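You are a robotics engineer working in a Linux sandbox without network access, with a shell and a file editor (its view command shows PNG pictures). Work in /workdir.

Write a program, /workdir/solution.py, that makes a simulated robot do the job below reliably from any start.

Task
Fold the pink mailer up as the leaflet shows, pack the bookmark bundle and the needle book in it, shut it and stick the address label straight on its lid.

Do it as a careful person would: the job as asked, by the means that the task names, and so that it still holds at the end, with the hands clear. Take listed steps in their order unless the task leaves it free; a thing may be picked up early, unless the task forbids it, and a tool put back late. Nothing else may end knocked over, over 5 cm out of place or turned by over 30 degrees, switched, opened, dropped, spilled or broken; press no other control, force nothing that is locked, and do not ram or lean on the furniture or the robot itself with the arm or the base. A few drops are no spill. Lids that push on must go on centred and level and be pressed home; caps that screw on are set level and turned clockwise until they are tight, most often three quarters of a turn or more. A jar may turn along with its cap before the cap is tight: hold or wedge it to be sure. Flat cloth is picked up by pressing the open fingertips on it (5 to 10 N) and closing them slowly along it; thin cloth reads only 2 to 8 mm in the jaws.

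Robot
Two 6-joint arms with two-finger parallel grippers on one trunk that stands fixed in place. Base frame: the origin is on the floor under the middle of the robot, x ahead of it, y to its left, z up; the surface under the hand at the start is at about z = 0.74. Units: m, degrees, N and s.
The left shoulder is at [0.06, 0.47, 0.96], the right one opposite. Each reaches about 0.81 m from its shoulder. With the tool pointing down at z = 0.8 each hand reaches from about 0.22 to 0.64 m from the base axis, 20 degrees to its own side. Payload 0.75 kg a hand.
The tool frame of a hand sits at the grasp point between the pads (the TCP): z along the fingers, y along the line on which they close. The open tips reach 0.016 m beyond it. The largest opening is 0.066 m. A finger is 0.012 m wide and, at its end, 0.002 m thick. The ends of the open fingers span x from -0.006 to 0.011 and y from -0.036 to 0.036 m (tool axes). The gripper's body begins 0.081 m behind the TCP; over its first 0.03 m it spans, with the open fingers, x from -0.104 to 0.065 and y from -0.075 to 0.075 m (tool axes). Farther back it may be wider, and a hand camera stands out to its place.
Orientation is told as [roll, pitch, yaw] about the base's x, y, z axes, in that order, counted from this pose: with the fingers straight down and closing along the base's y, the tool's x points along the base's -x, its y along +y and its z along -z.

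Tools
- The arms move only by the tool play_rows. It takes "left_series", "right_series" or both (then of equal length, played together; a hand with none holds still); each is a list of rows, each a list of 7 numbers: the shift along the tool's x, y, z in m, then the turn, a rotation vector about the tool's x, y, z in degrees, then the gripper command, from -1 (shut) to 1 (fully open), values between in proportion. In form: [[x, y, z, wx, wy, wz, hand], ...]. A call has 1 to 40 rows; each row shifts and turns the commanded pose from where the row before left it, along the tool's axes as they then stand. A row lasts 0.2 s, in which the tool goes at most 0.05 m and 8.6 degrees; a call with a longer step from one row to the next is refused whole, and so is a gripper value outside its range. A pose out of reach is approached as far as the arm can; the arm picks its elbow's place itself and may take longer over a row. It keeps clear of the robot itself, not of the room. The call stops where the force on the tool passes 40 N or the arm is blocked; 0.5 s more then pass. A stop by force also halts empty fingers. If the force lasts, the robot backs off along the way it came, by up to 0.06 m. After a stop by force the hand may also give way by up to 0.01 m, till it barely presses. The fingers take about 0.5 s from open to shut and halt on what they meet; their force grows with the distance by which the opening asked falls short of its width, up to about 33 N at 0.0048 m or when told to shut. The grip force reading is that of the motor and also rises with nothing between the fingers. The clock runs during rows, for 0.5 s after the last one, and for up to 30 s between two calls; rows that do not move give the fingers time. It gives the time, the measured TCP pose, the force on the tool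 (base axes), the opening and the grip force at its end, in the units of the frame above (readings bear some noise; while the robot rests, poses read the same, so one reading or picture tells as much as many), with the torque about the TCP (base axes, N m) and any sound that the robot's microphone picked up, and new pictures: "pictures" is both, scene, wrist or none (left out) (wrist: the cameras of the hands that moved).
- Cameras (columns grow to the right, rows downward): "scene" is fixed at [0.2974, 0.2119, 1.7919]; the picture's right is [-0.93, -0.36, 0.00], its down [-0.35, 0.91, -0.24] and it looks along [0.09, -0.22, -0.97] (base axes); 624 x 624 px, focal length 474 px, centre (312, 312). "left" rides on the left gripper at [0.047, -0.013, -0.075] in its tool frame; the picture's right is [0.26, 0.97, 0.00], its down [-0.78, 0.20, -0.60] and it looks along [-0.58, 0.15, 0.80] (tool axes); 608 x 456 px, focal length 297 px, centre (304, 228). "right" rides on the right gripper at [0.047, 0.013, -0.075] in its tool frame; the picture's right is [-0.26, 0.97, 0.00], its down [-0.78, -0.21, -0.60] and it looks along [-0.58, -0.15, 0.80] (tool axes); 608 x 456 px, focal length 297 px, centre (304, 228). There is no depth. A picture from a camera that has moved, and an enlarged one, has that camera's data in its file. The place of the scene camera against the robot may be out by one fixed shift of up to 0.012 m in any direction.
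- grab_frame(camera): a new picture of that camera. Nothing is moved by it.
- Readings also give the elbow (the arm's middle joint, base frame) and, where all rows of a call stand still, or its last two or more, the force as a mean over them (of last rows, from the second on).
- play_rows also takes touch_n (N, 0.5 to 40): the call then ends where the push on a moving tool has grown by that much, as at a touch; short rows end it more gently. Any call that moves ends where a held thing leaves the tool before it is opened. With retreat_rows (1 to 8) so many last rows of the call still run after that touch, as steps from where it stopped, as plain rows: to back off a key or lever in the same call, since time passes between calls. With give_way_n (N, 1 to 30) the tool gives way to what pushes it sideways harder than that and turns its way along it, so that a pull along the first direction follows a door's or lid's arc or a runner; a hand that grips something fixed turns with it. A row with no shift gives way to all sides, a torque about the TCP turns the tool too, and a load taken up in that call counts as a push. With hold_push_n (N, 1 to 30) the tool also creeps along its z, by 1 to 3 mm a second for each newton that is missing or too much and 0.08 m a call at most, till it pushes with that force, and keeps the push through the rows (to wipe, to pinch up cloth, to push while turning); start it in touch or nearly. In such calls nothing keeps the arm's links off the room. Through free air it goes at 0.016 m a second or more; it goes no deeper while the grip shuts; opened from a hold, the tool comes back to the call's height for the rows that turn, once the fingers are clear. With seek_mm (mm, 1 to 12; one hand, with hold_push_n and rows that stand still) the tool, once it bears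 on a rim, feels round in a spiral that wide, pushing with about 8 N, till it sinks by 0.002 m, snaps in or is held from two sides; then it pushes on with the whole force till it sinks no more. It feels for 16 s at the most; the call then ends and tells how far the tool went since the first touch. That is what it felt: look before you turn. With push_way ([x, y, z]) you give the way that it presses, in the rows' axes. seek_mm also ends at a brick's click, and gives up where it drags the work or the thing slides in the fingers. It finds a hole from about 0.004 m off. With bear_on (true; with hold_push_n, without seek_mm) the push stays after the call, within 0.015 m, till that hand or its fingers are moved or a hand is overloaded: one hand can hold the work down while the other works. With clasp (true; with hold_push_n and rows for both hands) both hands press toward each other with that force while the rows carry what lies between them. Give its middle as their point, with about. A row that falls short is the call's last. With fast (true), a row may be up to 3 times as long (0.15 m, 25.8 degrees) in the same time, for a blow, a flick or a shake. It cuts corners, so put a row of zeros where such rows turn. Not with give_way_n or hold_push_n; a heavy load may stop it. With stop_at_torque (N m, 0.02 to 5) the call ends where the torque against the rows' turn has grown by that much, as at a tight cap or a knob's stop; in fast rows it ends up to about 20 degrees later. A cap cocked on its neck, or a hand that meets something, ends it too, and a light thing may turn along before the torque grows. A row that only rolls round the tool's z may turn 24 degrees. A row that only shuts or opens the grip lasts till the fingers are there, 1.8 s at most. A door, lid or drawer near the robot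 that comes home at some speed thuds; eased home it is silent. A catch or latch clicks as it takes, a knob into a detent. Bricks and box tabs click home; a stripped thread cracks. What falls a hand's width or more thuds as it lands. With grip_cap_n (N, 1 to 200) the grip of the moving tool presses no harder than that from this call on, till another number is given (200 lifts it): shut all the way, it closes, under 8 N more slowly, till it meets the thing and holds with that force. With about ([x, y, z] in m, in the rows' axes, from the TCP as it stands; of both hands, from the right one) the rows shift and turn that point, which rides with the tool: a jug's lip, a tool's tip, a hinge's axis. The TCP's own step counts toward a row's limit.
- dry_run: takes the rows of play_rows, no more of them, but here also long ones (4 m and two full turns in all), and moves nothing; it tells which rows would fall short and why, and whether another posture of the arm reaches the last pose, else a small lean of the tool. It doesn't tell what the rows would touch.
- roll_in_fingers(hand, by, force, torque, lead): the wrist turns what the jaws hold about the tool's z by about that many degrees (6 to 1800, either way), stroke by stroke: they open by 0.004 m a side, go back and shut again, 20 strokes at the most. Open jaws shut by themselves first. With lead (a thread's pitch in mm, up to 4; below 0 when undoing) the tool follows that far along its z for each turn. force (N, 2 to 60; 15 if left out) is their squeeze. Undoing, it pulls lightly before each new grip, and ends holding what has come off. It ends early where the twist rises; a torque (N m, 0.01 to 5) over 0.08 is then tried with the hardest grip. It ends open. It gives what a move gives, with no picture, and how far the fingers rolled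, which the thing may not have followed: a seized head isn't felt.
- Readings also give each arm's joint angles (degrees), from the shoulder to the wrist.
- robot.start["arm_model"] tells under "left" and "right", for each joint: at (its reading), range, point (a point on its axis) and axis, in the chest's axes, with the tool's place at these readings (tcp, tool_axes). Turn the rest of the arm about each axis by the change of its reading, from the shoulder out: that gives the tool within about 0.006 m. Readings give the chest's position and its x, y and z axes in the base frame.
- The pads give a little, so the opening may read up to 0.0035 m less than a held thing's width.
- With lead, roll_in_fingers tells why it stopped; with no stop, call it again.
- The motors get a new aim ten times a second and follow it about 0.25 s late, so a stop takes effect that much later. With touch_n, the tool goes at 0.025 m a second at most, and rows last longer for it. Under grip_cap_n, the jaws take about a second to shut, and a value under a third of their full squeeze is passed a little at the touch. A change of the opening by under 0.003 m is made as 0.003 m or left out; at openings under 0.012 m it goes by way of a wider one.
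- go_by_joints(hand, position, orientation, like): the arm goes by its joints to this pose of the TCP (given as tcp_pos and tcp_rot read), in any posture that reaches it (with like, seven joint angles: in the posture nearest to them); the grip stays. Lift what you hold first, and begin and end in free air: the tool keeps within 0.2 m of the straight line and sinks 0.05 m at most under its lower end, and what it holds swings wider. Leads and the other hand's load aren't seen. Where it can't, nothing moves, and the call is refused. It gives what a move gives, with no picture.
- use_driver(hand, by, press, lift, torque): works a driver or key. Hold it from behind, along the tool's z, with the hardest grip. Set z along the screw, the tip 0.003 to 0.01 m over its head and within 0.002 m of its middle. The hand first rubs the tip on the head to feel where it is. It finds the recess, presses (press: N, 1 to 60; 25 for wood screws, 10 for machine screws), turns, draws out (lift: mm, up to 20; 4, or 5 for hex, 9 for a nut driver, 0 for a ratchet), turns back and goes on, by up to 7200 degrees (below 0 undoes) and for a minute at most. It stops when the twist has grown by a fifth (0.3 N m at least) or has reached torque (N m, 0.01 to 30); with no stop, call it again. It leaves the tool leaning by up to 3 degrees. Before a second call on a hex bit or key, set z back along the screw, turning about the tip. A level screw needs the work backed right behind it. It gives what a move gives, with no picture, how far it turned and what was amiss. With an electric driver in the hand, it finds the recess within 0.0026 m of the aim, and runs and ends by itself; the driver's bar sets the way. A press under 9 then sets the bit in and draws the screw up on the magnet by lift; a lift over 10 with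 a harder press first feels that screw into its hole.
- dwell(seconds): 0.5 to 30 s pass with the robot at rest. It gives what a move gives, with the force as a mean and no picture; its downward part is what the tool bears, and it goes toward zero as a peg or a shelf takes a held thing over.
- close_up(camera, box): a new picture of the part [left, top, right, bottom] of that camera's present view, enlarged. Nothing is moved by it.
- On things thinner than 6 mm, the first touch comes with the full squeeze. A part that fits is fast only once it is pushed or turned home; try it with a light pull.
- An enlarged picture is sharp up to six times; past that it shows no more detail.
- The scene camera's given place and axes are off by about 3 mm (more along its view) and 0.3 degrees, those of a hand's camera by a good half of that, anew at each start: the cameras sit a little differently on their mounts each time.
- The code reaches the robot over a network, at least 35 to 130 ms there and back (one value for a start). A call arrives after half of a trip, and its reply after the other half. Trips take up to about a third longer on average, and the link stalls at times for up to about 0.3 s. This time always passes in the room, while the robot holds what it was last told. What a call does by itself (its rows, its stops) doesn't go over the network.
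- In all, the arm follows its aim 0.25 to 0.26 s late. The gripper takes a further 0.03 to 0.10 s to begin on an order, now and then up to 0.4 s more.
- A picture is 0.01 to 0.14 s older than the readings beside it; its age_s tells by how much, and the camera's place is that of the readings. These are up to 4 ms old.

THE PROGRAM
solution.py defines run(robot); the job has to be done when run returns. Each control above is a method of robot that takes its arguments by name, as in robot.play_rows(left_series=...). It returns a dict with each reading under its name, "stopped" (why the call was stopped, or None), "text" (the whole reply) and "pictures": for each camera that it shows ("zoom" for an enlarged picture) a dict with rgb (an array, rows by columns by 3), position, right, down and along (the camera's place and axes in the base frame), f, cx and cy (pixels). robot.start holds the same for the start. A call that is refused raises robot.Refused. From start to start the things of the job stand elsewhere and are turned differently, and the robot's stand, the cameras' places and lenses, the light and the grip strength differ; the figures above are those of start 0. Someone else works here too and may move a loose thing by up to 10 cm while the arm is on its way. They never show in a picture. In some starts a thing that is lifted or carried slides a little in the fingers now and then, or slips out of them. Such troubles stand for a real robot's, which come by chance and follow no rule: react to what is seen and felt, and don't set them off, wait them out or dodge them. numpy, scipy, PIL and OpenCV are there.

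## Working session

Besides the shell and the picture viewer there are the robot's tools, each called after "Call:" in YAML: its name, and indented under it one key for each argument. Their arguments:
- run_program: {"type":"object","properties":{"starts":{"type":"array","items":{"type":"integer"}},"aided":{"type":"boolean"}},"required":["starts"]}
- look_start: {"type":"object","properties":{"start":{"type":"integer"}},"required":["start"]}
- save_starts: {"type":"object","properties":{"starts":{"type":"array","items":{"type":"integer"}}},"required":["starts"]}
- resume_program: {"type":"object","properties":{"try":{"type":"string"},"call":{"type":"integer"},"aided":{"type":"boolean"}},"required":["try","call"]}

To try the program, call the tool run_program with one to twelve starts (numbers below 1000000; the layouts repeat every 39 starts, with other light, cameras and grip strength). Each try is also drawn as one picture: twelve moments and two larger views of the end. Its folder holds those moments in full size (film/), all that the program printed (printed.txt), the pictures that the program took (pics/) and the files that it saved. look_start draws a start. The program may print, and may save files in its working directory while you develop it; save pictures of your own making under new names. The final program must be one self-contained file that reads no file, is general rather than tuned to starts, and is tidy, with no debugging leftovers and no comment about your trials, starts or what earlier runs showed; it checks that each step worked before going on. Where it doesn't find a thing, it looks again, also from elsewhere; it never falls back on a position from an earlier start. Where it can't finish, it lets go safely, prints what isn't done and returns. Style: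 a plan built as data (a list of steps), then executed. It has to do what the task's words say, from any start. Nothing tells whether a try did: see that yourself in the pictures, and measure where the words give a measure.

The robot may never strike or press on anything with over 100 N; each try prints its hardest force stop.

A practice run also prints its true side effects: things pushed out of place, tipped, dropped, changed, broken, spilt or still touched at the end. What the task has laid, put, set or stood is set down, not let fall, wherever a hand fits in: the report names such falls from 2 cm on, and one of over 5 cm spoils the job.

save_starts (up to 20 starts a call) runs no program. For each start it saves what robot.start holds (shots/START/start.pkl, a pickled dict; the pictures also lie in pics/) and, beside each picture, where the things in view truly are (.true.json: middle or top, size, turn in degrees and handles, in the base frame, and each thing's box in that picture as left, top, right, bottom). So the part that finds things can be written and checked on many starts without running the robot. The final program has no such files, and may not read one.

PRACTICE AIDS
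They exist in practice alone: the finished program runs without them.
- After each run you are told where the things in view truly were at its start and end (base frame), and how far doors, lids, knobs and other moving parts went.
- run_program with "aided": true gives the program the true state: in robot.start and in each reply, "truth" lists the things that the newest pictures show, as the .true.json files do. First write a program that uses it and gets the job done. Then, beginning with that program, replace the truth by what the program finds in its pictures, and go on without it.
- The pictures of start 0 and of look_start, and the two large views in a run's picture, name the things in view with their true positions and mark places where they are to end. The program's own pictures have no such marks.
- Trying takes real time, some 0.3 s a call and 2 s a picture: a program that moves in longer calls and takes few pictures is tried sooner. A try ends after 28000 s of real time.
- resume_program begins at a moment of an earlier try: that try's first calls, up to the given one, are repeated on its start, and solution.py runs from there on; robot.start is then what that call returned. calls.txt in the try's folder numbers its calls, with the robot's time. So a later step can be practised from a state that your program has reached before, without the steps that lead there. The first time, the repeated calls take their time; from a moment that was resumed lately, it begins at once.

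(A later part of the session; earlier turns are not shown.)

```bash
cd /workdir && cat src/e_vision.py src/ee_find.py
```

```text
## Pictures
def camera_pose(picture):
    axes=np.c_[picture['right'],picture['down'],picture['along']]; return pose(np.array(picture['position'])*1000,Rotation.from_matrix(axes).as_matrix())
def shrunk(mask,size): return cv2.erode(mask.astype('u1'),np.ones((size,size),'u1'))>0
def colour_masks(rgb):
    """Tells the colours of the job apart, after taking out the cast that the green mat shows."""
    rgb=cv2.GaussianBlur(rgb.astype('f4'),(0,0),.8); red,green,blue=np.log(rgb+12).transpose(2,0,1); light=rgb.max(2); rosy=red+blue-2*green; warm=red-blue
    mat=(rosy<-np.interp(light,[35,60,110],[.55,.3,.2]))&(green-red>.09)
    if mat.mean()>.02: warm-=np.clip(np.median(warm[mat])+.12,-.12,.12)
    pink=(rosy>np.interp(light,[40,110,160,250],[.4,.2,.12,.06]))&(warm>.2*rosy-.05); tan=(warm>np.interp(light,[200,250],[.17,.08]))&(rosy<.03)&(light>95)
    white=(light>np.clip(1.25*np.median(light[mat]) if mat.any() else 0,150,225))&(np.abs(rosy)<.14)&(np.abs(warm)<.13)&~pink
    return {'any':light>=0,'light':light,'rosy':rosy,'pink':pink,'green':mat,'pale':(light>130)&~pink&~mat,'white':white,'tan':tan,'purple':(rosy>.35)&(warm<0)&(light>50),'dark':(light<140)&~mat&~pink,'not green':~mat,
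            'bright':5*green}
class View:
    """A picture, the pose of its camera with the doubt about it in mm and degrees, and the borders of all that is pink."""
    def __init__(s,picture,T,doubt):
        s.T=T; s.doubt=np.repeat(doubt,3); s.f=picture['f']; s.centre=np.array([picture['cx'],picture['cy']])-.5; s.masks=colour_masks(picture['rgb']); pink=s.masks['pink']
        s.masks['mat']=shrunk(s.masks['green'],5); s.masks['solid']=shrunk(pink,3)|shrunk(s.masks['green'],3)|shrunk(s.masks['pale'],7)
        borders=cv2.findContours(pink.astype('u1'),cv2.RETR_LIST,cv2.CHAIN_APPROX_NONE)[0]; pixels=np.vstack([np.zeros((1,2),int)]+[x[::3,0] for x in borders if len(x)>90])
        down,right=np.gradient(cv2.GaussianBlur(pink.astype('f4'),(0,0),1.8)); normals=-np.stack([right,down],2)[pixels[:,1],pixels[:,0]]; sharp=np.linalg.norm(normals,axis=1)
        normals/=sharp[:,None]+1e-9; beyond=pixels[:,None]+normals[:,None]*np.arange(2,32)[:,None]; solid=s.has('solid',beyond); first=solid.argmax(1)
        contrast=s.has('rosy',pixels-4*normals)-s.has('rosy',beyond[:,:4]).min(1); good=solid.any(1)&(sharp>.09)&s.has('pink',pixels-4*normals)&(contrast>.1)
        s.pixels,s.normals,s.gaps=(pixels+.8*normals)[good],normals[good],first[good]  # gaps: how wide the cut edge looks
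        behind=beyond[np.arange(len(first)),first]; s.on_mat=(s.has('green',behind)&(s.has('light',behind)<s.has('light',pixels-4*normals)))[good]
    def project(s,points,T=None):
        """The pixels of these points, and how many mm a pixel spans at each; that is 0 behind the camera."""
        local=at(inv(s.T if T is None else T),points); span=np.where(local[...,2]>15,local[...,2]/s.f,0)
        return local[...,:2]/np.maximum(span,1e-4)[...,None]+np.where(span>0,0,1e6)[...,None]+s.centre,span
    def has(s,colour,pixels):
        mask=s.masks[colour]; column,row=np.moveaxis(np.clip(pixels+.5,-1,1e4).astype(int),-1,0); inside=(pixels.min(-1)>=0)&(column<mask.shape[1])&(row<mask.shape[0])
        return mask[row*inside,column*inside]*inside
    def shows(s,colour,points): return s.has(colour,s.project(points)[0])
    def project_edges(s,points,ways,outward,T=None):
        """The pixels of points on edges, the spans of these pixels, and the normals that point out of the card."""
        pixels,span=s.project(points,T); normals=(s.project(points+.1*ways,T)[0]-pixels)[...,::-1]*[1,-1]
        normals*=np.sign((normals*(s.project(points+.1*outward,T)[0]-pixels)).sum(-1,keepdims=True))/(np.linalg.norm(normals,axis=-1,keepdims=True)+1e-9)
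        return pixels,span,normals
def hand_view(arm,picture):
    mounted=inv(fk(arm.h,arm.q))@camera_pose(picture); return View(picture,fk(arm.h,arm.q+arm.offset)@mounted@arm.mount,(1.5,.4))
def scene_view(rig,picture): return View(picture,rig.scene_pose,(.5,.03))
def view_from(rig,h): return hand_view(rig.arm[h],rig.call('grab_frame',camera=h)['pictures'][h])
def take_views(rig,points,hands=HANDS):
    """New pictures from the scene camera, zoomed in on the points, and from these hands."""
    local=at(inv(rig.scene_pose),points); pixels=local[:,:2]/local[:,2:]*rig.scene['f']+[rig.scene['cx'],rig.scene['cy']]; size=np.array(rig.scene['rgb'].shape[1::-1])
    box=np.r_[np.clip(pixels.min(0)-25,0,size-110),np.clip(pixels.max(0)+25,110,size)]; picture=rig.call('close_up',camera='scene',box=box.astype(int).tolist())['pictures']['zoom']
    return [scene_view(rig,picture)]+[view_from(rig,h) for h in hands]
## Seeing the mailer
NAMED=list(PANELS)
def lineage(name): return [] if name is None else [*lineage(PANELS[name][0]),name]
CARRIES=np.array([[a in lineage(b) for b in NAMED] for a in NAMED])  # which panels turn with each crease
def crease_range(name):
    ranges={'ear':(-80,168),'lid':(-75,92),'outer':(-4,100),'top':(-4,112),'inner':(-4,112),'tuck':(-10,130),'wing':(-10,165)}
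    return ranges.get(name.split()[-1],(-4,165))
def panel_edges():
    """Points along all edges, the way along and the way out at each, its panel, and whether it lies on a crease."""
    parts=[]
    for number,(name,(_,hinge,way,polygon)) in enumerate(PANELS.items()):
        points,ways=outline(polygon,2.5); outward=ways[:,::-1]*[1,-1]*np.sign(cv2.contourArea(np.array(polygon,'f4'),True))
        def on_crease(hinge,way): return (np.abs((points-hinge)@way)<1.5)&(np.abs(ways@way)<.1)
        own=~np.any([on_crease(*panel[1:3]) for panel in PANELS.values() if panel[0]==name]+[np.zeros(len(points),bool)],0); zero=np.zeros(len(points))
        parts.append(np.c_[points,zero+THICK/2,ways,zero,outward,zero,zero+number,on_crease(hinge,way) if way else zero][own])
    parts=np.vstack(parts); return parts[:,:3],parts[:,3:6],parts[:,6:9],parts[:,9].astype(int),parts[:,10]>0
EDGE,EDGE_WAY,EDGE_OUT,EDGE_PANEL,ON_CREASE=panel_edges()
PARENT=np.array([NAMED.index(panel[0] or 'base') for panel in PANELS.values()])
def panel_map():
    chart=np.full((600,600),255,'u1')
    for number,panel in enumerate(PANELS.values()): cv2.fillPoly(chart,[np.round(np.array(panel[3])+300).astype('i4')],number)
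    return chart
PANEL_MAP=panel_map()
def panel_frames(M,folds): return np.array([M@folded(name,folds) for name in NAMED])
def visible_edges(frames,eye):
    """The edges that an eye sees: which ones they are, their points, ways along and ways out."""
    R,origin=frames[:,:3,:3],frames[:,:3,3]; eyes=np.einsum('pji,pj->pi',R,eye-origin)-THICK/2*EZ; facing=np.sign(eyes[:,2])
    face=EDGE+np.outer(facing[EDGE_PANEL]*~ON_CREASE,THICK/2*EZ); points,ways,outward=[np.einsum('nij,nj->ni',R[EDGE_PANEL],x) for x in(face,EDGE_WAY,EDGE_OUT)]; points+=origin[EDGE_PANEL]
    rays=(points-eye)@R; share=-eyes[:,2:]/np.where(np.abs(rays[...,2])>1e-6,rays[...,2],1e-6); column,row=np.moveaxis(np.clip(eyes[:,None,:2]+share[...,None]*rays[...,:2]+300.5,0,599).astype(int),-1,0)
    panels=np.arange(len(frames))[:,None]; hidden=(PANEL_MAP[row,column]==panels)&(panels!=EDGE_PANEL)&(share>0)&((1-share)*np.linalg.norm(points-eye,axis=1)>2.5)
    seen=np.flatnonzero(~hidden.any(0)&(~ON_CREASE|(facing!=facing[PARENT])[EDGE_PANEL]))
    return seen,points[seen],ways[seen],outward[seen]
Match=namedtuple('Match','miss near length panel slope')
def match(view,T,frames,reach):
    """Pairs the pink borders of a view with the edges of the model.

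    For each border point: how far it misses its edge, whether it is near enough to count, the length of border that it
    stands for, its panel, and how the miss grows with a shift and a turn of that panel.
    """
    seen,points,ways,outward=visible_edges(frames,T[:3,3]); pixels,span,normals=view.project_edges(points,ways,outward,T); weight=2*reach/max(np.median(span),.15)+6
    distance,pair=cKDTree(np.c_[pixels,weight*normals]).query(np.c_[view.pixels,weight*view.normals]); span,normals,points=span[pair],normals[pair],points[pair]
    miss=((pixels[pair]-view.pixels)*normals).sum(1)*span+THICK/2*ON_CREASE[seen[pair]]
    near=(span>0)&(distance*span<2*reach+3*span+2)&((normals*view.normals).sum(1)>.7)&(view.gaps*span<THICK+4*span+.5)
    slope=np.c_[normals,-((pixels[pair]-view.centre)*normals).sum(1)/view.f]@T[:3,:3].T
    return Match(miss,near,np.minimum(3*span,3),EDGE_PANEL[seen[pair]],np.c_[slope,np.radians(np.cross(points,slope))])
def turn_about(point,axis): return np.r_[np.radians(np.cross(point,axis)),axis]
def disturbed(T,x): return pose(T[:3,3]+x[:3],rotation(x[3:])@T[:3,:3])
Fit=namedtuple('Fit','mailer folds cameras covariance explained stray')
def fit_mailer(views,M,folds,doubt,start=12,pivot=0):
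    """Moves and folds the model till its edges lie on the borders in the views.

    doubt is that of x, y, yaw and each crease. A mailer that is held by a wall may also tip about that wall's x, the pivot.
    """
    doubt=np.r_[2 if pivot else .05,doubt,*[view.doubt for view in views]]; x=np.zeros(len(doubt)); n=len(NAMED)+3
    free=np.transpose([np.subtract(crease_range(name),folds[name]) for name in NAMED[1:]])
    for reach in[*np.geomspace(start,1,int(3*np.log(start))+2),1,1]:
        mailer=shift(*x[1:3],0)@M@Rz(x[3])@shift(pivot,0,0)@Ry(x[0])@shift(-pivot,0,0); angles={**folds,**{name:folds[name]+turn for name,turn in zip(NAMED[1:],x[4:])}}; frames=panel_frames(mailer,angles)
        cameras=[disturbed(view.T,change) for view,change in zip(views,x[n:].reshape(-1,6))]; matches=[match(view,T,frames,reach) for view,T in zip(views,cameras)]
        motions=[turn_about(at(mailer,pivot*EX),mailer[:3,1]),np.r_[EX,0,0,0],np.r_[EY,0,0,0],turn_about(mailer[:3,3],EZ)]
        motions+=[turn_about(at(F,(*hinge,THICK/2)),F[:3,:2]@[way[1],-way[0]]) for F,(_,hinge,way,_) in zip(frames[1:],list(PANELS.values())[1:])]
        weight=np.diag(doubt**-2.); pull=weight@x
        for i,(m,T) in enumerate(zip(matches,cameras)):
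            J=np.zeros((len(m.miss),len(x))); J[:,:n]=m.slope@np.transpose(motions)*CARRIES[[0,0,0,*range(len(NAMED))]][:,m.panel].T
            J[:,n+6*i:n+6*i+6]=-m.slope@np.transpose([np.r_[axis,0,0,0] for axis in np.eye(3)]+[turn_about(T[:3,3],axis) for axis in np.eye(3)])
            w=m.near*m.length/12/max(reach/2,.7)**2/(1+(m.miss/reach/1.5)**2)**2; weight+=J.T@(w[:,None]*J); pull+=J.T@(w*m.miss)
        over=np.zeros(len(x)); over[4:n]=x[4:n]-np.clip(x[4:n],*free); weight+=np.diag(over!=0); x-=np.linalg.solve(weight,pull+over)
    explained=stray=0
    for view,m in zip(views,matches):
        fits=m.near&(np.abs(m.miss)<2); explained+=m.length@fits; stray+=m.length@(view.on_mat&(view.gaps<4)&~fits)
    return Fit(mailer,angles,cameras,np.linalg.inv(weight),explained,stray)
def search_crease(views,M,folds,name,trust):
    """The angle at which the card beyond a crease best meets the borders that the rest leaves over, and avoids the bare mat."""
    number=NAMED.index(name); frames=panel_frames(M,folds); carried=CARRIES[number]; angles=np.arange(*crease_range(name),3.)
    turns=np.array([M@folded(name,{**folds,name:angle})@inv(frames[number]) for angle in angles]); edges=np.flatnonzero(carried[EDGE_PANEL]&~ON_CREASE)[::2]
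    points,ways,outward=[np.einsum('aij,njk,nk->ani',turns[:,:3,:3],frames[EDGE_PANEL[edges],:3,:3],x[edges],optimize=True) for x in(EDGE,EDGE_WAY,EDGE_OUT)]
    points+=np.array([at(T,frames[EDGE_PANEL[edges],:3,3]) for T in turns]); card=np.vstack([at(F,CARD[n][::3]) for F,n,moves in zip(frames,NAMED,carried) if moves]); card=np.array([at(T,card) for T in turns])
    score=-trust*np.minimum(np.abs(angles-folds[name])/30,1)-(card[...,2]<TABLE-3).sum(1)
    for view in views:
        m=match(view,view.T,frames,2); free=~(m.near&(np.abs(m.miss)<2.5)&~carried[m.panel]); pixels,span,normals=view.project_edges(points,ways,outward)
        distance,pair=cKDTree(np.vstack([view.pixels[free],(-1e3,-1e3)])).query(pixels,distance_upper_bound=40); partner=np.vstack([view.normals[free],np.zeros((2,2))])[pair]
        score+=(np.clip(1.3-np.minimum(distance,99)*span/4,0,1)*((partner*normals).sum(-1)>.9)).sum(1)-view.shows('mat',card).sum(1)
    return angles[np.argmax(score)]
def grid_around(T,*steps):
    """Poses on a grid of shifts and turns about T; steps gives the extent and the pitch for x, y and yaw."""
    x,y,yaw=np.array(np.meshgrid(*[np.arange(-(extent//pitch),extent//pitch+1)*pitch for extent,pitch in steps])).reshape(3,-1)
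    grid=np.tile(np.eye(4),(len(x),1,1)); grid[:,0,0]=grid[:,1,1]=cosd(yaw); grid[:,1,0]=sind(yaw); grid[:,0,1]=-sind(yaw); grid[:,0,3]=x; grid[:,1,3]=y
    return T@grid
def placed(poses,points): return points@poses[:,:3,:3].transpose(0,2,1)+poses[:,None,:3,3]
def search_mailer(views,M,folds,extent,turn):
    """The pose near M at which the card covers most pink and least mat."""
    card=card_points(folds)[::12]
    for steps in([(extent,16)]*2+[(turn,8)],[(16,5)]*2+[(8,2.5)]):
        poses=grid_around(M,*steps); points=placed(poses,card); score=0
        for view in views: pixels=view.project(points)[0]; score+=view.has('pink',pixels).sum(1)-2*view.has('mat',pixels).sum(1)
        M=poses[np.argmax(score)]
    return M
def worth(fit): return fit.explained-fit.stray
def loose_creases(folds):
    """The creases that no locked side holds fast."""
    locked=[side for side in LETTER.values() if folds[side+'outer']>80 and folds[side+'inner']>75]
    return [name for name in NAMED[1:] if 'wing' in name or not(name[:2] in locked or locked and name in('front','back'))]
def see_mailer(views,M,folds,names,slack,pivot=0):
    """The fit next to what is expected; if that leaves borders over, the best one of wider searches."""
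    def fitted(M,folds,names,start): return fit_mailer(views,M,folds,[8*slack,8*slack,4*slack]+[15 if name in names else 5 if name in loose_creases(folds) else 1.5 for name in NAMED[1:]],start,pivot)
    def refolded(fit,names,trust):
        for name in names:
            angle=search_crease(views,fit.mailer,fit.folds,name,trust)
            if abs(angle-fit.folds[name])>4 and worth(other:=fitted(fit.mailer,{**fit.folds,name:angle},names,6))>worth(fit)+2*trust: fit=other
        return fit
    fit=refolded(fitted(M,folds,names,6+4*slack),names,4)
    if not is_clean(fit): fit=max(fit,refolded(fitted(search_mailer(views,M,folds,130,40),folds,names,12),names,4),key=worth)
    if not is_clean(fit): fit=refolded(fit,loose_creases(folds),12)
    return fit
def is_clean(fit): return fit.stray<.12*fit.explained
## Seeing the other things
Patch=namedtuple('Patch','colour size depth y',defaults=(0,0))  # the top of a block of one colour
PATCHES={'bookmark bundle':[Patch('tan',(32,46)),Patch('bright',(132,46),16)],'needle book':[Patch('purple',(76,52),16)],'tray':[Patch('not green',(170,230),13)],
         'label':[Patch('white',(90,70))],'feeder':[Patch('white',(90,70)),Patch('dark',(120,118),75,48)]}
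CORNERS=np.array([(-1,-1,0),(1,-1,0),(1,1,0),(-1,1,0)])
def around(T,distance): return at(T,distance*CORNERS)
def outline_seen(view,poses,name,inset):
    """For each pose of a thing, the share of its outline along which its colour is seen inside and not outside."""
    shares=[]
    for colour,size,depth,y in PATCHES[name]:
        points,ways=outline(CORNERS[:,:2]*size/2+[0,y],min(size)/(3 if inset>5 else 9)); inward=ways[:,::-1]*[-1,1]
        inside,outside=[[view.project(placed(poses,np.c_[points+d*inward,np.full(len(points),z)]))[0] for z in {0,-depth}] for d in(inset,-inset)]
        shown=[view.has(colour,np.array(pixels)).min(0) for pixels in(inside,outside)]
        shares.append((np.clip(1.*shown[0]-shown[1],-1,1)*view.has('any',np.array(inside+outside)).all(0)).mean(1))
    return np.mean(shares,0)
def search_thing(views,name,T,extent,turn):
    """The pose in the plane of T at which the views best show a thing's top, and the most of its outline that one shows."""
    for reach,angle,pitch,step in((extent,turn,8,10),(10,10,2.5,2.5),(3,3,.75,.75)):
        poses=grid_around(T,(reach,pitch),(reach,pitch),(angle,step)); scores=sum(outline_seen(view,poses,name,max(.8*pitch,1.2)) for view in views)
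        best=inv(T)@(poses[np.argmax(scores)] if pitch>5 else np.average(poses,0,np.exp((scores-scores.max())/.02))); T=T@shift(*best[:2,3],0)@Rz(yaw_of(best))
    return T,max(outline_seen(view,T[None],name,3)[0] for view in views)
## Finding things
Item=namedtuple('Item','size floor')
ITEMS={'bookmark bundle':Item((132,46,16),3),'needle book':Item((76,52,16),19)}
TRAY_FLOOR=TABLE+5
FEEDER_TOP=TABLE+75.3
WORK_AREA=on_table(350,30,-90)
def peer(rig,h,frame,distance=230):
    """A view from above of the place at frame, for which this free hand is taken there."""
    other=rig.arm[OTHER[h]]; busy=cKDTree(np.vstack([arm_points(other.h,other.q+other.offset,other.opening),at(rig.mailer,card_points(rig.folds))])); above=shift(*frame[:3,3])@Rz(-90)
    poses=[stand(above,SIDE[h],(0,0,0),tilt,azimuth,roll)@shift(0,0,-distance)@Ry(30)@shift(-45,0,91) for tilt in(20,35,5) for azimuth in(0,-60,60,-120) for roll in(0,90,-90,180)]
    rating,T=first_good(poses,lambda T:ease(rig,h,[T],busy)[0],24); dev('peer',h,round(rating))
    if rating<5: raise Trouble(f'the {h} hand has no room to look from')
    let_go(rig,h); travel(rig,h,T,ease(rig,h,[T])[1],66); rig.settle(h)
    return view_from(rig,h)
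def is_sure(fit,names):
    doubt=dict(zip(['tilt','x','y','yaw',*NAMED[1:]],np.sqrt(np.diag(fit.covariance))))
    return is_clean(fit) and max(doubt['x'],doubt['y'],2*doubt['yaw'],*[doubt[name]/2.5 for name in names])<2
def look(rig,*names,slack=1):
    """Sees how the mailer lies and how the named creases stand. It is trouble if it is far from where it should be."""
    expected=rig.mailer; pivot=sum(90*SIDE[h] for h in HANDS if rig.arm[h].holds=='wall')
    hands=[h for h in HANDS if not rig.arm[h].carries]; views=take_views(rig,at(expected,card_points(rig.folds)),hands); fit=see_mailer(views,expected,rig.folds,names,slack,pivot)
    for h in HANDS:
        if not is_sure(fit,names) and is_parked(rig,h):
            dev('unsure',round(fit.explained),round(fit.stray)); views.append(peer(rig,h,fit.mailer,320)); park(rig,h); fit=see_mailer(views,fit.mailer,rig.folds,names,slack,pivot)
    if fit.explained<60: raise Trouble('the mailer is not to be seen')
    doubts=zip(NAMED[1:],np.sqrt(np.diag(fit.covariance))[4:]); loose=loose_creases(rig.folds); rig.mailer=on_table(*fit.mailer[:2,3],yaw_of(fit.mailer))
    rig.folds.update({name:fit.folds[name] for name,doubt in doubts if name in names or doubt<2 and name in loose})
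    for h,view,camera in zip(hands,views[1:],fit.cameras[1:]):
        if is_clean(fit) and not rig.arm[h].force.any(): rig.arm[h].correct(camera@inv(view.T))
    length,angle=apart(expected,rig.mailer)
    if length>15*slack or angle>8*slack: raise Trouble('the mailer has moved')
def find(rig,name,h,plane,extent,turn=90):
    """Searches a plane for a thing, from where the cameras are and then from above several places."""
    views=take_views(rig,around(plane,extent),[h])
    for place in(None,*around(plane,extent/3)):
        if place is not None: views=[*views[:2],peer(rig,h,shift(*place),330)]
        T,seen=search_thing(views,name,plane,extent,turn); dev('find',name,round(seen,2))
        if seen>.45: return T
    raise Trouble(f'the {name} is not to be seen')
Sighting=namedtuple('Sighting','q mounted camera weight')
SURVEY_POSES=[((130,20,120),10,0,0),((110,-30,110),35,25,10),((120,60,130),25,10,70),((140,0,100),20,20,-35)]
def sight_blank(rig):
    """For each hand, where the flat blank shows its camera to be in several postures."""
    M=rig.mailer; middle=on_table(np.clip(M[0,3],320,380),M[1,3],-90); sightings={h:[] for h in HANDS}
    for point,roll,pitch,yaw in SURVEY_POSES:
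        poses={h:pose(at(middle,np.multiply(point,(sg,1,1))),(Rx(sg*roll)@Ry(pitch)@Rz(sg*yaw))[:3,:3]@DOWN) for h,sg in SIDE.items()}
        rig.play({h:arm.plan([Grip(66,1),Swing(arm.solve(poses[h],bend=1))],60,25) for h,arm in rig.arm.items()},wait=3,free=True)
        for h,arm in rig.arm.items():
            view=view_from(rig,h); fit=fit_camera(view,M,rig.folds,(12,4),30); dev('sight',h,round(fit.explained),round(fit.stray))
            weight=np.linalg.cholesky(np.linalg.inv(fit.covariance[-6:,-6:]+np.diag(np.repeat([.5,.09],3))**2)).T
            if is_clean(fit) and fit.explained>250: sightings[h].append(Sighting(arm.q,inv(fk(h,arm.q+arm.offset))@view.T@inv(arm.mount),fit.cameras[0],weight))
    if min(map(len,sightings.values()))<3: raise Trouble('a hand did not get enough views of the blank')
    return sightings
def fit_camera(view,M,folds,doubt,start):
    view.doubt=np.repeat(doubt,3); return fit_mailer([view],M,folds,np.full(len(NAMED)+2,.01),start)
def calibrate(rig,sightings):
    """Finds how far the joints' readings and the cameras' mounts are off, together with the true place of the blank."""
    doubt=np.r_[np.tile([.4,.4,.5,1,1,4,1.5,1.5,1.5,.17,.17,.17],2),12,12,2]; seen_at=rig.mailer
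    def blank(x): return seen_at@shift(*x[24:26],0)@Rz(x[26])
    def misses(x):
        for h,own in zip(HANDS,x[:24].reshape(2,12)):
            for q,mounted,camera,weight in sightings[h]:
                T=seen_at@inv(blank(x))@fk(h,q+own[:6])@mounted@twist(own[6:]); yield from weight@np.r_[T[:3,3]-camera[:3,3],rotvec(T[:3,:3]@camera[:3,:3].T)]
    best=least_squares(lambda x:np.r_[list(misses(x)),x/doubt],np.zeros(27),x_scale=doubt); dev('calibrated',round(best.cost),best.x[[5,17,24,25,26]].round(1))
    if best.cost>150: raise Trouble('the views of the blank do not agree')
    for arm,own in zip(rig.arm.values(),best.x[:24].reshape(2,12)): arm.offset=arm.usual_offset=own[:6]; arm.mount=twist(own[6:])
    rig.mailer=blank(best.x)
def find_blank(rig,views):
    fit=fit_mailer(views,search_mailer(views,WORK_AREA,rig.folds,240,56),rig.folds,[20,20,10]+[.01]*(len(NAMED)-1),20); dev('blank',round(fit.explained),round(fit.stray))
    if fit.explained>300: return fit.mailer
def survey(rig):
    """Finds the blank, calibrates the arms and the cameras by it, and finds the feeder and the tray."""
    scenes=take_views(rig,around(WORK_AREA,300),()); stand_clear(rig); scenes+=take_views(rig,around(WORK_AREA,300),()); blank=find_blank(rig,scenes)
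    if blank is None: blank=find_blank(rig,[peer(rig,'left',WORK_AREA,380)]); park(rig,'left')
    if blank is None: raise Trouble('the blank is not to be seen')
    rig.mailer=blank; calibrate(rig,sight_blank(rig)); stand_clear(rig)
    rig.scene_pose=max((fit_camera(view,rig.mailer,rig.folds,(8,.4),25) for view in scenes),key=worth).cameras[0]
    tray=find(rig,'tray','left',shift(400,360,TABLE+13),200); rig.things['tray']=(up(tray,-3),np.array([85,115,11])); find_label(rig)
    rig.far_end=max(575,at(rig.mailer,card_points(rig.folds))[:,0].max()+10)
def is_surveyed(rig):
    """The calibration holds only if the blank has stayed where it was."""
    before=rig.mailer; look(rig,slack=.5); return len(rig.things)==2 and apart(before,rig.mailer)[0]<4
def find_label(rig):
    label=find(rig,'feeder','right',shift(400,-330,FEEDER_TOP)@Rz(-90),220,70); rig.things['feeder']=(label@shift(0,36,-37),np.array([60,71,38]))
    return label
def find_item(rig,name):
    """The pose of a thing's top, which is a little lower if it is not in the tray."""
    top=find(rig,name,'left',shift(400,300,TRAY_FLOOR+ITEMS[name].size[2]),280); in_tray=box_room(rig.things['tray'],top[None,:3,3])<5
    return top if in_tray else up(top,TABLE-TRAY_FLOOR)
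def look_again(rig,h,name,T):
    """Where a thing is now that the hand is about to take."""
    now,seen=search_thing([view_from(rig,h)],name,T,32,20); length,angle=apart(T,now); dev('again',name,round(seen,2),round(length),round(angle))
    if seen<.35 or length>25 or angle>15: raise Trouble(f'the {name} has moved')
    return now
```

```bash
cd /workdir && cat src/h_pack.py src/i_plan.py; cat dev/hook.py; cat dev/spy.py; cat tmp/sub.py
```

```text
## Packing and shutting
Load=namedtuple('Load','name grip origin')  # grip: the pose of the fingertips in the thing's frame
def item_grip(tilt): return shift(0,0,-12)@Ry(tilt)@hand((0,0,0),-EZ,EY,EX)
def way_in(M,name,grip,turn):
    """The way of a hand that brings a thing over the left wall and down into the mailer."""
    floor=ITEMS[name].floor; spots=[(-165,-43,99),(-40,-38,95),(0,-14,91),(0,-3,floor+46),(0,2,floor+21)]
    return [M@shift(*spot)@Rx(6)@Rz(turn)@grip for spot in spots]
def set_out(rig):
    """Leaves the mailer where it can be packed, shut and labelled, with both hands off it."""
    M=np.eye(4); work=[('left',way_in(M,'needle book',item_grip(0),180)[1:]),('left',shut_poses(M,rig.folds)[::3])]
    make_room(rig,[*work,('right',lay_way(M,corner_grip(0,1)))],'right')
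    for h in HANDS: park(rig,h)
def is_set_out(rig):
    look(rig,'lid'); return not any(arm.holds for arm in rig.arm.values())
def pack(rig,name):
    """Takes a thing by its long sides and sets it down in the mailer."""
    h='left'; arm=rig.arm[h]; size=ITEMS[name].size; opening=min(66,size[1]+16); park(rig,h); look(rig,'lid'); item=find_item(rig,name)
    card=cKDTree(at(rig.mailer,card_points(rig.folds)))
    def rate(option):
        grip=item_grip(option[0]); T=item@Rz(option[1])@grip
        return min(ease(rig,h,[up(T,95),T],card,'tray')[0],ease(rig,h,way_in(rig.mailer,name,grip,option[2]))[0])
    _,(tilt,turn,turn_in)=first_good([(tilt,turn,turn_in) for tilt in(0,12,-12,24,-24) for turn in(0,180) for turn_in in(180,0)],rate)
    grip=item_grip(tilt); item=item@Rz(turn); travel(rig,h,up(item@grip,60),ease(rig,h,[up(item@grip,95),item@grip])[1],opening,[up(item@grip,35)]); rig.settle(h)
    item=look_again(rig,h,name,item); T=item@grip; rig.move(h,up(T,20),free=True); rig.move(h,T,speed=30)
    if arm.lag()[2]<-5: raise Trouble(f'a finger came down on something beside the {name}')
    pinch(rig,h,size[1]-1,name,slack=3.5,wait=1,grip_cap_n=25); arm.carries=Load(name,grip,item)
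    rig.move(h,up(T,95),speed=80); check_grip(rig,h); look(rig,'lid'); way=way_in(rig.mailer,name,grip,turn_in)
    rig.move(h,Swing(arm.solve(way[0],bend=ease(rig,h,way)[1])),free=True); check_grip(rig,h); look(rig)
    way=way_in(rig.mailer,name,grip_now(rig,h),turn_in); rig.move(h,*way[1:3],speed=80,free=True); check_grip(rig,h); rig.move(h,*way[3:],speed=40)
    if arm.lag()[2]<-13: raise Trouble(f'the {name} does not go down into the mailer')
    arm.carries=None; unpinch(rig,h,size[1]+5,*[moved(way[4],rig.mailer,*d) for d in((0,-4,20),(0,-22,80-ITEMS[name].floor))],speed=40)
def grip_now(rig,h):
    """The grip on a carried thing, which may have slid along the fingers."""
    arm=rig.arm[h]; load=arm.carries; expected=arm.tip()@inv(load.grip); now,seen=search_thing([view_from(rig,h)],load.name,expected,24,0); slid=(inv(expected)@now)[0,3]; dev('in hand',round(seen,2),round(slid,1))
    return shift(-slid*(seen>.35),0,0)@load.grip
def is_packed(rig,name):
    size,floor=ITEMS[name]; plane=rig.mailer@shift(0,0,floor+size[2]); T,seen=search_thing(take_views(rig,around(plane,110),['left']),name,plane,56,90)
    corners=at(inv(rig.mailer)@T,CORNERS*size/2); dev('packed',round(seen,2),np.abs(corners[:,:2]).max(0).round())
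    return seen>.3 and np.all(np.abs(corners[:,:2])<(92,60))
def check_grip(rig,h):
    arm=rig.arm[h]
    if abs(arm.opening-arm.held_width)>4:
        name=arm.carries.name; arm.carries=None; unpinch(rig,h,66); raise Trouble(f'the {name} slipped out of the fingers')
def put_back(rig,h):
    """Sets a carried thing down where it was taken."""
    arm=rig.arm[h]; load=arm.carries; T=load.origin@load.grip; here=arm.goal()
    rig.move(h,up(here,max(0,TABLE+95-here[2,3]))); travel(rig,h,up(T,95),then=[up(T,30)]); rig.move(h,up(T,2),speed=30)
    arm.carries=None; unpinch(rig,h,66,up(T,70))
def on_lid(lid,tuck,name,d):
    """The point on the outside of the lid or its tuck flap that lies d beyond the crease between them."""
    return at(folded(name,{'back':90,'lid':lid,'tuck':tuck}),(2,209.9+d,0))
def lid_touch(M,point,slope,offset):
    R=Rx(slope)[:3,:3]; return posed(M,-1,point+5.8*sind(25)*R[:,2],R@lean(25,0),R@EY,-EX,offset)
def straddle(M,lid,tuck,slope=None,width=58):
    """One fingertip lies on the tuck flap; the other one on the lid, unless a slope of the hand is given."""
    point=on_lid(lid,tuck,'tuck',38); span=on_lid(lid,tuck,'lid',-34)-point
    if slope is None: slope,width=atan2d(span[2],span[1]),np.linalg.norm(span)
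    return To(lid_touch(M,point,slope,-width/2),width,(0,0,-np.interp(lid,[0,50,70],[5,8,12])))
SHUT_KEYS=[(-15,88,0),(0,90,-6),(12,90,-12),(25,91),(35,95),(45,102),(52,109),(57,113),(63,113),(69,112)]
PUSH_HOME=[(74,50,30,14),(80,56,18,17),(86,58,8,19),(91,58,3,18)]  # the lid's angle, the opening, the slope, the push
def shut_keys(folds):
    """The keys that are still to go from where the lid and its tuck flap stand."""
    lid,tuck=folds['lid'],folds['tuck']; slope=[np.interp(lid,[-15,12],[0,-12])]*int(lid<18)
    return [(lid,tuck,*slope),(lid+3,tuck+12,*slope)]+[key for key in SHUT_KEYS if key[0]>lid+6]
def shut_poses(M,folds):
    poses=[straddle(M,*key).pose for key in shut_keys(folds)]; return [moved(poses[0],M,0,12,22),*poses]
def shut(rig):
    """Draws the lid down by its tuck flap, steers the flap behind the front wall and pushes the lid home."""
    h='left'; arm=rig.arm[h]
    park(rig,'right'); look(rig,'lid','tuck'); approach(rig,h,shut_poses(rig.mailer,rig.folds),58,'lid','tuck')
    rig.move(h,*shut_poses(rig.mailer,rig.folds)[:2],free=True)
    for key in shut_keys(rig.folds)[1:]:
        rig.folds.update(lid=key[0],tuck=key[1]); rig.move(h,straddle(rig.mailer,*key),speed=30,turn=20); dev('lid',key[:2],angles=('lid','tuck'),force=h,when=key[0] in(0,35,57,69))
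        if key[0] in(35,57): look(rig,slack=2)
    for lid,width,slope,push in PUSH_HOME:
        rig.folds.update(lid=lid,tuck=180-lid); T=lid_touch(rig.mailer,on_lid(lid,0,'lid',-31),slope,width/2)
        rig.move(h,To(T,width,-push*(rig.mailer@Rx(lid/2-45))[:3,2]),speed=25,wait=1); dev('home',lid,angles=('lid','tuck'),force=h)
        if arm.lag()[2]<-10: break
    rig.move(h,Push(0),up(arm.goal(),70))
def is_shut(rig):
    look(rig,'lid',slack=10); return rig.folds['lid']>86
## The label
LABEL_SPOT=shift(20,2,60)  # where the leaflet shows it
HINGE=-11.5  # the line about which the label's free edge bends up
def corner_grip(swing,flip):
    """The pads lie on the faces of the label's right front corner."""
    R=Rz(swing)[:3,:3]; return hand((30,-22,0),R@EY,EZ,flip*R@EX)
def tilted(pitch,y=HINGE): return shift(0,y,0)@Rx(-pitch)@shift(0,-y,0)
def peel_way(label,grip,pitch):
    """The lower pad, sloping by pitch, rises under the free edge and bends it up against the upper pad."""
    def under(bend,width,z=0): return To(label@shift(0,23.5*(cosd(pitch)-cosd(bend)),23.5*(sind(bend)-sind(pitch))+z)@tilted(pitch)@shift(0,0,width/2)@grip,width)
    start=under(0,50,-7)
    return [To(back(start.pose,30),50),start]+[under(share*pitch,width) for share,width in((0,50),(.25,40),(.5,28),(.75,16),(1,6),(1,0))]
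def lay_way(M,grip,pitch=40):
    """The label comes down on its far edge, and then lies down flat up to the corner that is held."""
    return [M@LABEL_SPOT@shift(0,0,z)@tilted(pitch,y)@grip for z,y in((45,35),(20,35),(0,35),(0,HINGE))]
def peel_label(rig):
    h='right'; arm=rig.arm[h]
    for x in HANDS: park(rig,x)
    look(rig); label=find_label(rig)
    def poses(grip,pitch): way=peel_way(label,grip,pitch); return [way[0].pose,way[1].pose,way[-1].pose,up(way[-1].pose,85)]
    def rate(option):
        grip=corner_grip(*option[:2]); return min(ease(rig,h,poses(grip,option[2]),touch='feeder')[0],ease(rig,h,lay_way(rig.mailer,grip))[0])
    rating,(swing,flip,pitch)=first_good([(swing,flip,pitch) for pitch in(50,55,45,60,40,65,35,70) for swing in(0,-20,20) for flip in(1,-1)],rate)
    dev('label plan',round(rating),swing,flip,pitch)
    grip=corner_grip(swing,flip); start=poses(grip,pitch)[0]; travel(rig,h,up(start,15),ease(rig,h,poses(grip,pitch),touch='feeder')[1],50,[start]); rig.settle(h)
    label=look_again(rig,h,'label',label); way=peel_way(label,grip,pitch); rig.move(h,*way[:2],speed=30,free=True); rig.move(h,*way[2:],Grip(0,4),speed=20)
    dev('label pinch',round(arm.opening,1)); arm.carries=Load('label',grip,label); rig.move(h,up(way[-1].pose,20),speed=30); rig.move(h,up(way[-1].pose,85))
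def label_is_held(rig):
    """Brings the label over the lid, where the other hand sees how it lies in the fingers."""
    h='right'; arm=rig.arm[h]
    if not arm.carries: return False
    way=lay_way(rig.mailer,arm.carries.grip); travel(rig,h,way[0],ease(rig,h,way)[1]); rig.settle(h); expected=arm.tip()@inv(arm.carries.grip)
    peer(rig,'left',expected); label,seen=search_thing(take_views(rig,around(expected,90),['left']),'label',expected,16,20); dev('label held',round(seen,2),diff(expected,label))
    if seen>.55: arm.carries=arm.carries._replace(grip=inv(label)@arm.tip())
    if seen<.3: arm.carries=None
    return arm.carries is not None
def lay_label(rig):
    h='right'; look(rig,slack=10); way=lay_way(rig.mailer,rig.arm[h].carries.grip); rig.move(h,*way[:2],free=True); rig.settle(h); look(rig)
    way=lay_way(rig.mailer,rig.arm[h].carries.grip); rig.move(h,way[1],free=True); rig.move(h,*way[2:],speed=20,wait=2)
def label_is_laid(rig): return rig.arm['right'].tip()[2,3]<TABLE+75
def dab(rig,points,force):
    """Presses the label down at these points with the left fingertips, and stays on the last one."""
    h='left'; other=rig.arm['right']; busy=cKDTree(arm_points(other.h,other.q+other.offset,12))
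    def poses(leaning): return [stand(rig.mailer@LABEL_SPOT,-1,(x,y,0),*leaning) for x,y in points]
    def rate(leaning): return ease(rig,h,[up(poses(leaning)[0],40),*poses(leaning)],busy,width=0)[0]
    rating,leaning=first_good([(tilt,azimuth,roll) for roll in(90,-90,0) for tilt in(20,28,35,44,10) for azimuth in(15,35,0,-30)],rate); dev('dab',round(rating),leaning)
    way=poses(leaning); let_go(rig,h); travel(rig,h,up(way[0],40),ease(rig,h,[up(way[0],40),*way])[1],0)
    for T in way[:-1]: rig.move(h,up(T,12),T,Push(force),Grip(0,2),Push(0),up(T,12),speed=50)
    rig.move(h,up(way[-1],12),way[-1],Push(force+3),speed=50); rig.arm[h].holds='label'
def leave_label(rig):
    """The label's glue clings to the lower finger, so the other hand sticks the label down while that one slides out."""
    h='right'; arm=rig.arm[h]
    if arm.carries:
        dab(rig,[(-30,23),(0,23),(30,23),(-30,0),(8,7)],9); T=lay_way(rig.mailer,arm.carries.grip)[-1]; T=T@shift(0,6*np.sign(T[2,1]),0)
        rig.move(h,To(T,12),Grip(12,2),speed=20); arm.carries=None
        for d in(6,12,20,35): rig.move(h,moved(T,rig.mailer,0,-d,0),speed=20,wait=2)
        rig.move(h,up(arm.goal(),40))
    park(rig,h); let_go(rig,'left')
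def label_is_on(rig):
    peer(rig,'left',rig.mailer@LABEL_SPOT,260); look(rig,slack=10); spot=rig.mailer@LABEL_SPOT
    label,seen=search_thing(take_views(rig,around(spot,90),['left']),'label',spot,32,30); dev('label on',round(seen,2),diff(spot,label))
    return seen>.4 and np.all(np.abs(at(inv(rig.mailer)@label,CORNERS*(45,35,0))[:,:2])<(88,54))
def rub_label(rig):
    """Presses the label down all over, from its middle outward."""
    dab(rig,[(0,0),(-30,0),(-30,23),(0,23),(30,23),(30,0),(30,-23),(0,-23),(-30,-23)],9); let_go(rig,'left')
def stand_clear(rig):
    for h in HANDS: park(rig,h)
def is_clear(rig): return all(np.linalg.norm(arm.tip()[:3,3]-rig.mailer[:3,3])>200 for arm in rig.arm.values())
## The job
Step=namedtuple('Step','name do check arguments',defaults=((),))
def side_steps(h):
    return [Step(f'fold the {h} front ear in',fold_ear,ear_is_in,(h,'front')),Step(f'fold the {h} back ear in',fold_ear,ear_is_in,(h,'back')),
            Step(f'raise the {h} side',raise_side,side_is_raised,(h,)),Step(f'roll the {h} side in and lock it',roll_side,side_is_locked,(h,))]
PLAN=[Step('find the things',survey,is_surveyed),Step('raise the back wall',raise_back,lambda rig:wall_is_raised(rig,'back')),Step('stand the back wall up',stand_back,lambda rig:wall_stands(rig,'back')),
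 Step('raise the front wall',raise_front,lambda rig:wall_is_raised(rig,'front')),Step('stand the front wall up',stand_front,lambda rig:wall_stands(rig,'front')),
 *side_steps('left'),*side_steps('right'),Step('bend the tuck flap',fold_tuck,tuck_is_bent),
 Step('fold the right wing in',fold_wing,wing_is_in,('right',)),Step('fold the left wing in',fold_wing,wing_is_in,('left',)),Step('set the mailer out for packing',set_out,is_set_out),
 Step('pack the bookmark bundle',pack,is_packed,('bookmark bundle',)),Step('pack the needle book',pack,is_packed,('needle book',)),Step('shut the lid',shut,is_shut),
 Step('peel the label off its feeder',peel_label,label_is_held),Step('lay the label on the lid',lay_label,label_is_laid),Step('let go of the label',leave_label,label_is_on),Step('rub the label down',rub_label,label_is_on),Step('take the hands away',stand_clear,is_clear)]
TRIES=4
def attempt(rig,action,*arguments):
    """What the action returns; if it runs into trouble, the hands draw back and that is None."""
    try: return action(rig,*arguments)
    except Trouble as trouble:
        print(f'Trouble: {trouble}.'); dev('TROUBLE',trouble); withdraw(rig)
def carry_out(rig,step):
    """Repeats a step till its check finds it done."""
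    for _ in range(TRIES):
        attempt(rig,step.do,*step.arguments)
        if attempt(rig,step.check,*step.arguments): return True
        dev('NOT DONE',step.name)
    return False
def run(robot):
    rig=Rig(robot)
    for number,step in enumerate(PLAN):
        if not carry_out(rig,step):
            withdraw(rig); attempt(rig,stand_clear); print('Not done: '+'; '.join(later.name for later in PLAN[number:-1])+'.')
            return
        print(f'Done: {step.name}.')
# ---------------------------------------------------------------- dev: logging, truth, recording, resume
import pickle,time,os
FAKE=False; RIG=None; LOG=None
NAMES={'front':'front wall','back':'back wall','lid':'lid','tuck':'tuck flap'}
for s_,n_ in(('R','right'),('L','left')):
    for a_,b_ in(('front ear','front ear'),('back ear','back ear'),('outer','outer wall'),('top','wall top'),('inner','inner wall'),('wing','lid wing')): NAMES[s_+' '+a_]=n_+' '+b_
_init,_call=Rig.__init__,Rig.call
def _init2(s,robot):
    global RIG; RIG=s; s.n=0; s.t=0; s.truth={}; s.fresh={}; s.step=''; _init(s,robot); s.truth={x['name']:x for x in robot.start.get('truth',[])}
def _call2(s,name,**k):
    s.n+=1; r=_call(s,name,**k); s.t=r.get('time_s',s.t)
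    if name in('play_rows','dwell','go_by_joints'): s.fresh={}; s.last=r
    if r.get('pictures'): t={x['name']:x for x in r.get('truth',[])}; s.truth.update(t); s.fresh.update(t)
    if r.get('stopped'): dev('stop:',r['stopped'][:90])
    for l in r.get('text','').split('\n'):
        if 'heard' in l: dev(l[:80])
        elif l and name in('play_rows','go_by_joints','dwell') and not l.startswith(('left_','right_','chest','time_s','stopped','stops so')) and 'joints allow' not in l: dev('NOTE',len(k.get('left_series',k.get('right_series',[]))),l[:200])
    return r
Rig.__init__,Rig.call=_init2,_call2
def ab(n): return ''.join(w[0] for w in n.split()).upper() if ' ' in n else n
def get_truth(rig,names):
    for cam in('scene','left','right'):
        if AIDED and not FAKE and not all(n in rig.fresh for n in names): rig.call('grab_frame',camera=cam)
    return rig.fresh if not FAKE else rig.truth
def true_folds(t): return {n:t['pink mailer '+v]['now'] for n,v in NAMES.items() if 'pink mailer '+v in t}
def true_pose(x): return shift(*np.array(x['centre'])*1000)@Rz(x['yaw'])
def true_mailer(t): x=t['pink mailer']; return on_table(x['centre'][0]*1000,x['centre'][1]*1000,x['yaw'])
def diff(A,B): D=inv(A)@B; return '(%.1f,%.1f,%.1f)'%(D[0,3],D[1,3],yaw_of(D))
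def dev(*a,when=True,angles=None,force=None):
    global LOG
    if not when: return
    rig=RIG; line=' '.join(map(str,a))
    if angles and AIDED and VERBOSE and not FAKE:
        names=[angles] if isinstance(angles,str) else angles; f=true_folds(get_truth(rig,['pink mailer '+NAMES[n] for n in names]))
        line+=' '+' '.join(f'{ab(n)}={f[n]:.0f}' for n in names if n in f)
    if force and not FAKE:
        R=rig.mailer[:3,:3].T; line+=' lag%s F%s'%((R@rig.arm[force].lag()).round().astype(int),(R@rig.last[force+'_contact_force']).round().astype(int))
    if FAKE: return rig.robot.note(line)
    LOG=LOG or open('log.txt','w'); LOG.write(f'{rig.n} {rig.t:.0f} {line}\n'); LOG.flush()
def state_of(rig): return dict(rig={n:v for n,v in rig.__dict__.items() if n not in('robot','arm')},arm={h:dict(a.__dict__) for h,a in rig.arm.items()})
def plain(x):
    if isinstance(x,Load): return ('Load',*x)
    return {k:plain(v) for k,v in x.items()} if isinstance(x,dict) else x
def restore(robot,d):
    global RIG
    rig=RIG=Rig.__new__(Rig); rig.__dict__.update(d['rig']); rig.robot=robot; rig.arm={}
    for h in HANDS:
        a=rig.arm[h]=Arm.__new__(Arm); a.__dict__.update(d['arm'][h])
        a.usual_offset=getattr(a,'usual_offset',a.offset)
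        if a.carries: a.carries=Load(*a.carries[1:])
    return rig
def packed(c): return dict(c,rgb=cv2.imencode('.png',c['rgb'])[1])
def record(rig,kind,pictures,**k):
    if FAKE: return
    d=state_of(rig); d['rig']=dict(d['rig'],scene=dict(rig.scene,rgb=None),last=None)
    pickle.dump(plain(dict(d,kind=kind,pictures={n:packed(c) for n,c in pictures.items()},**k)),open(f'rec_{rig.n:04d}_{kind}.pkl','wb'))
def run(robot):
    global AIDED
    AIDED='truth' in robot.start; first=0
    if RESUME: rig=restore(robot,pickle.load(open('/workdir/runs/%s/step%02d.pkl'%RESUME,'rb'))); first=RESUME[1]
    else: rig=Rig(robot)
    t0=time.time()
    for number,step in list(enumerate(PLAN))[first:STOP]:
        rig.step=step.name; dev('==',number,step.name)
        if not FAKE: pickle.dump(plain(state_of(rig)),open('step%02d.pkl'%number,'wb'))
        if not carry_out(rig,step): print('FAILED',number,step.name); break
    else:
        if not FAKE: pickle.dump(plain(state_of(rig)),open('step%02d.pkl'%(number+1),'wb'))
    dev('== end')
    if not FAKE: print('calls',rig.n,'sim',round(rig.t),'real',round(time.time()-t0))
# ---------------------------------------------------------------- dev: records what vision saw and compares it with the truth
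_view_init=View.__init__
def _view_init2(s,picture,T,doubt): _view_init(s,picture,T,doubt); s.picture=picture
View.__init__=_view_init2
def keep(kind,views,**k):
    rig=RIG
    if rig is None or rig.robot is None: return
    rig.kept=getattr(rig,'kept',0)+1
    pickle.dump(dict(kind=kind,step=rig.step,n=rig.n,truth=dict(rig.fresh),views=[(dict(v.picture,rgb=cv2.imencode('.png',v.picture['rgb'],[cv2.IMWRITE_PNG_COMPRESSION,1])[1]),v.T,v.doubt) for v in views],**k),open(f'rec_{rig.n:04d}_{kind}.pkl','wb'))
_see,_look,_thing,_camera,_blank=see_mailer,look,search_thing,fit_camera,find_blank
def see_mailer(views,M,folds,names,slack,pivot=0):
    keep('look',views,args=(M,dict(folds),names,slack,pivot)); fit=_see(views,M,folds,names,slack,pivot); rig=RIG
    if rig is None or rig.robot is None: return fit
    t=rig.fresh; f=true_folds(t); sg=np.sqrt(np.diag(fit.covariance))
    err='err'+diff(true_mailer(t),fit.mailer) if 'pink mailer' in t else ''
    dev('look',diff(M,fit.mailer),err,f'{fit.explained:.0f}/{fit.stray:.0f}',*[f'{ab(n)}={fit.folds[n]:.0f}/{f.get(n,999):.0f}(e{folds[n]:.0f},s{s:.0f})' for n,s in zip(NAMED[1:],sg[4:]) if n in names or abs(f.get(n,fit.folds[n])-fit.folds[n])>12 or abs(fit.folds[n]-folds[n])>12])
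    return fit
def search_thing(views,name,T,extent,turn):
    keep('thing',views,args=(name,T,extent,turn)); F,seen=_thing(views,name,T,extent,turn)
    if RIG is None or RIG.robot is None: return F,seen
    x=RIG.fresh.get({'label':'address label','feeder':'address label','tray':'white order tray'}.get(name,name))
    if x: dev('thing',name,'err'+diff(true_pose(x),F),'z%.0f'%(x['centre'][2]*1000),x.get('tilt',''))
    return F,seen
def fit_camera(view,M,folds,doubt,start):
    keep(f'cal{getattr(RIG,"kept",0)}',[view],args=(M,dict(folds),doubt,start)); return _camera(view,M,folds,doubt,start)
def sub(p,a,b):
    p=p if p[0]=='/' else '/workdir/'+p; s=open(p).read(); assert s.count(a)==1,(p,s.count(a),a); open(p,'w').write(s.replace(a,b))
def cut(p,a,b,new):
    """replace from the start of a up to (not including) b"""
    p='/workdir/'+p; s=open(p).read(); assert s.count(a)==1,(p,s.count(a),a); i=s.index(a); j=s.index(b,i+1) if b else len(s); open(p,'w').write(s[:i]+new+s[j:])
```

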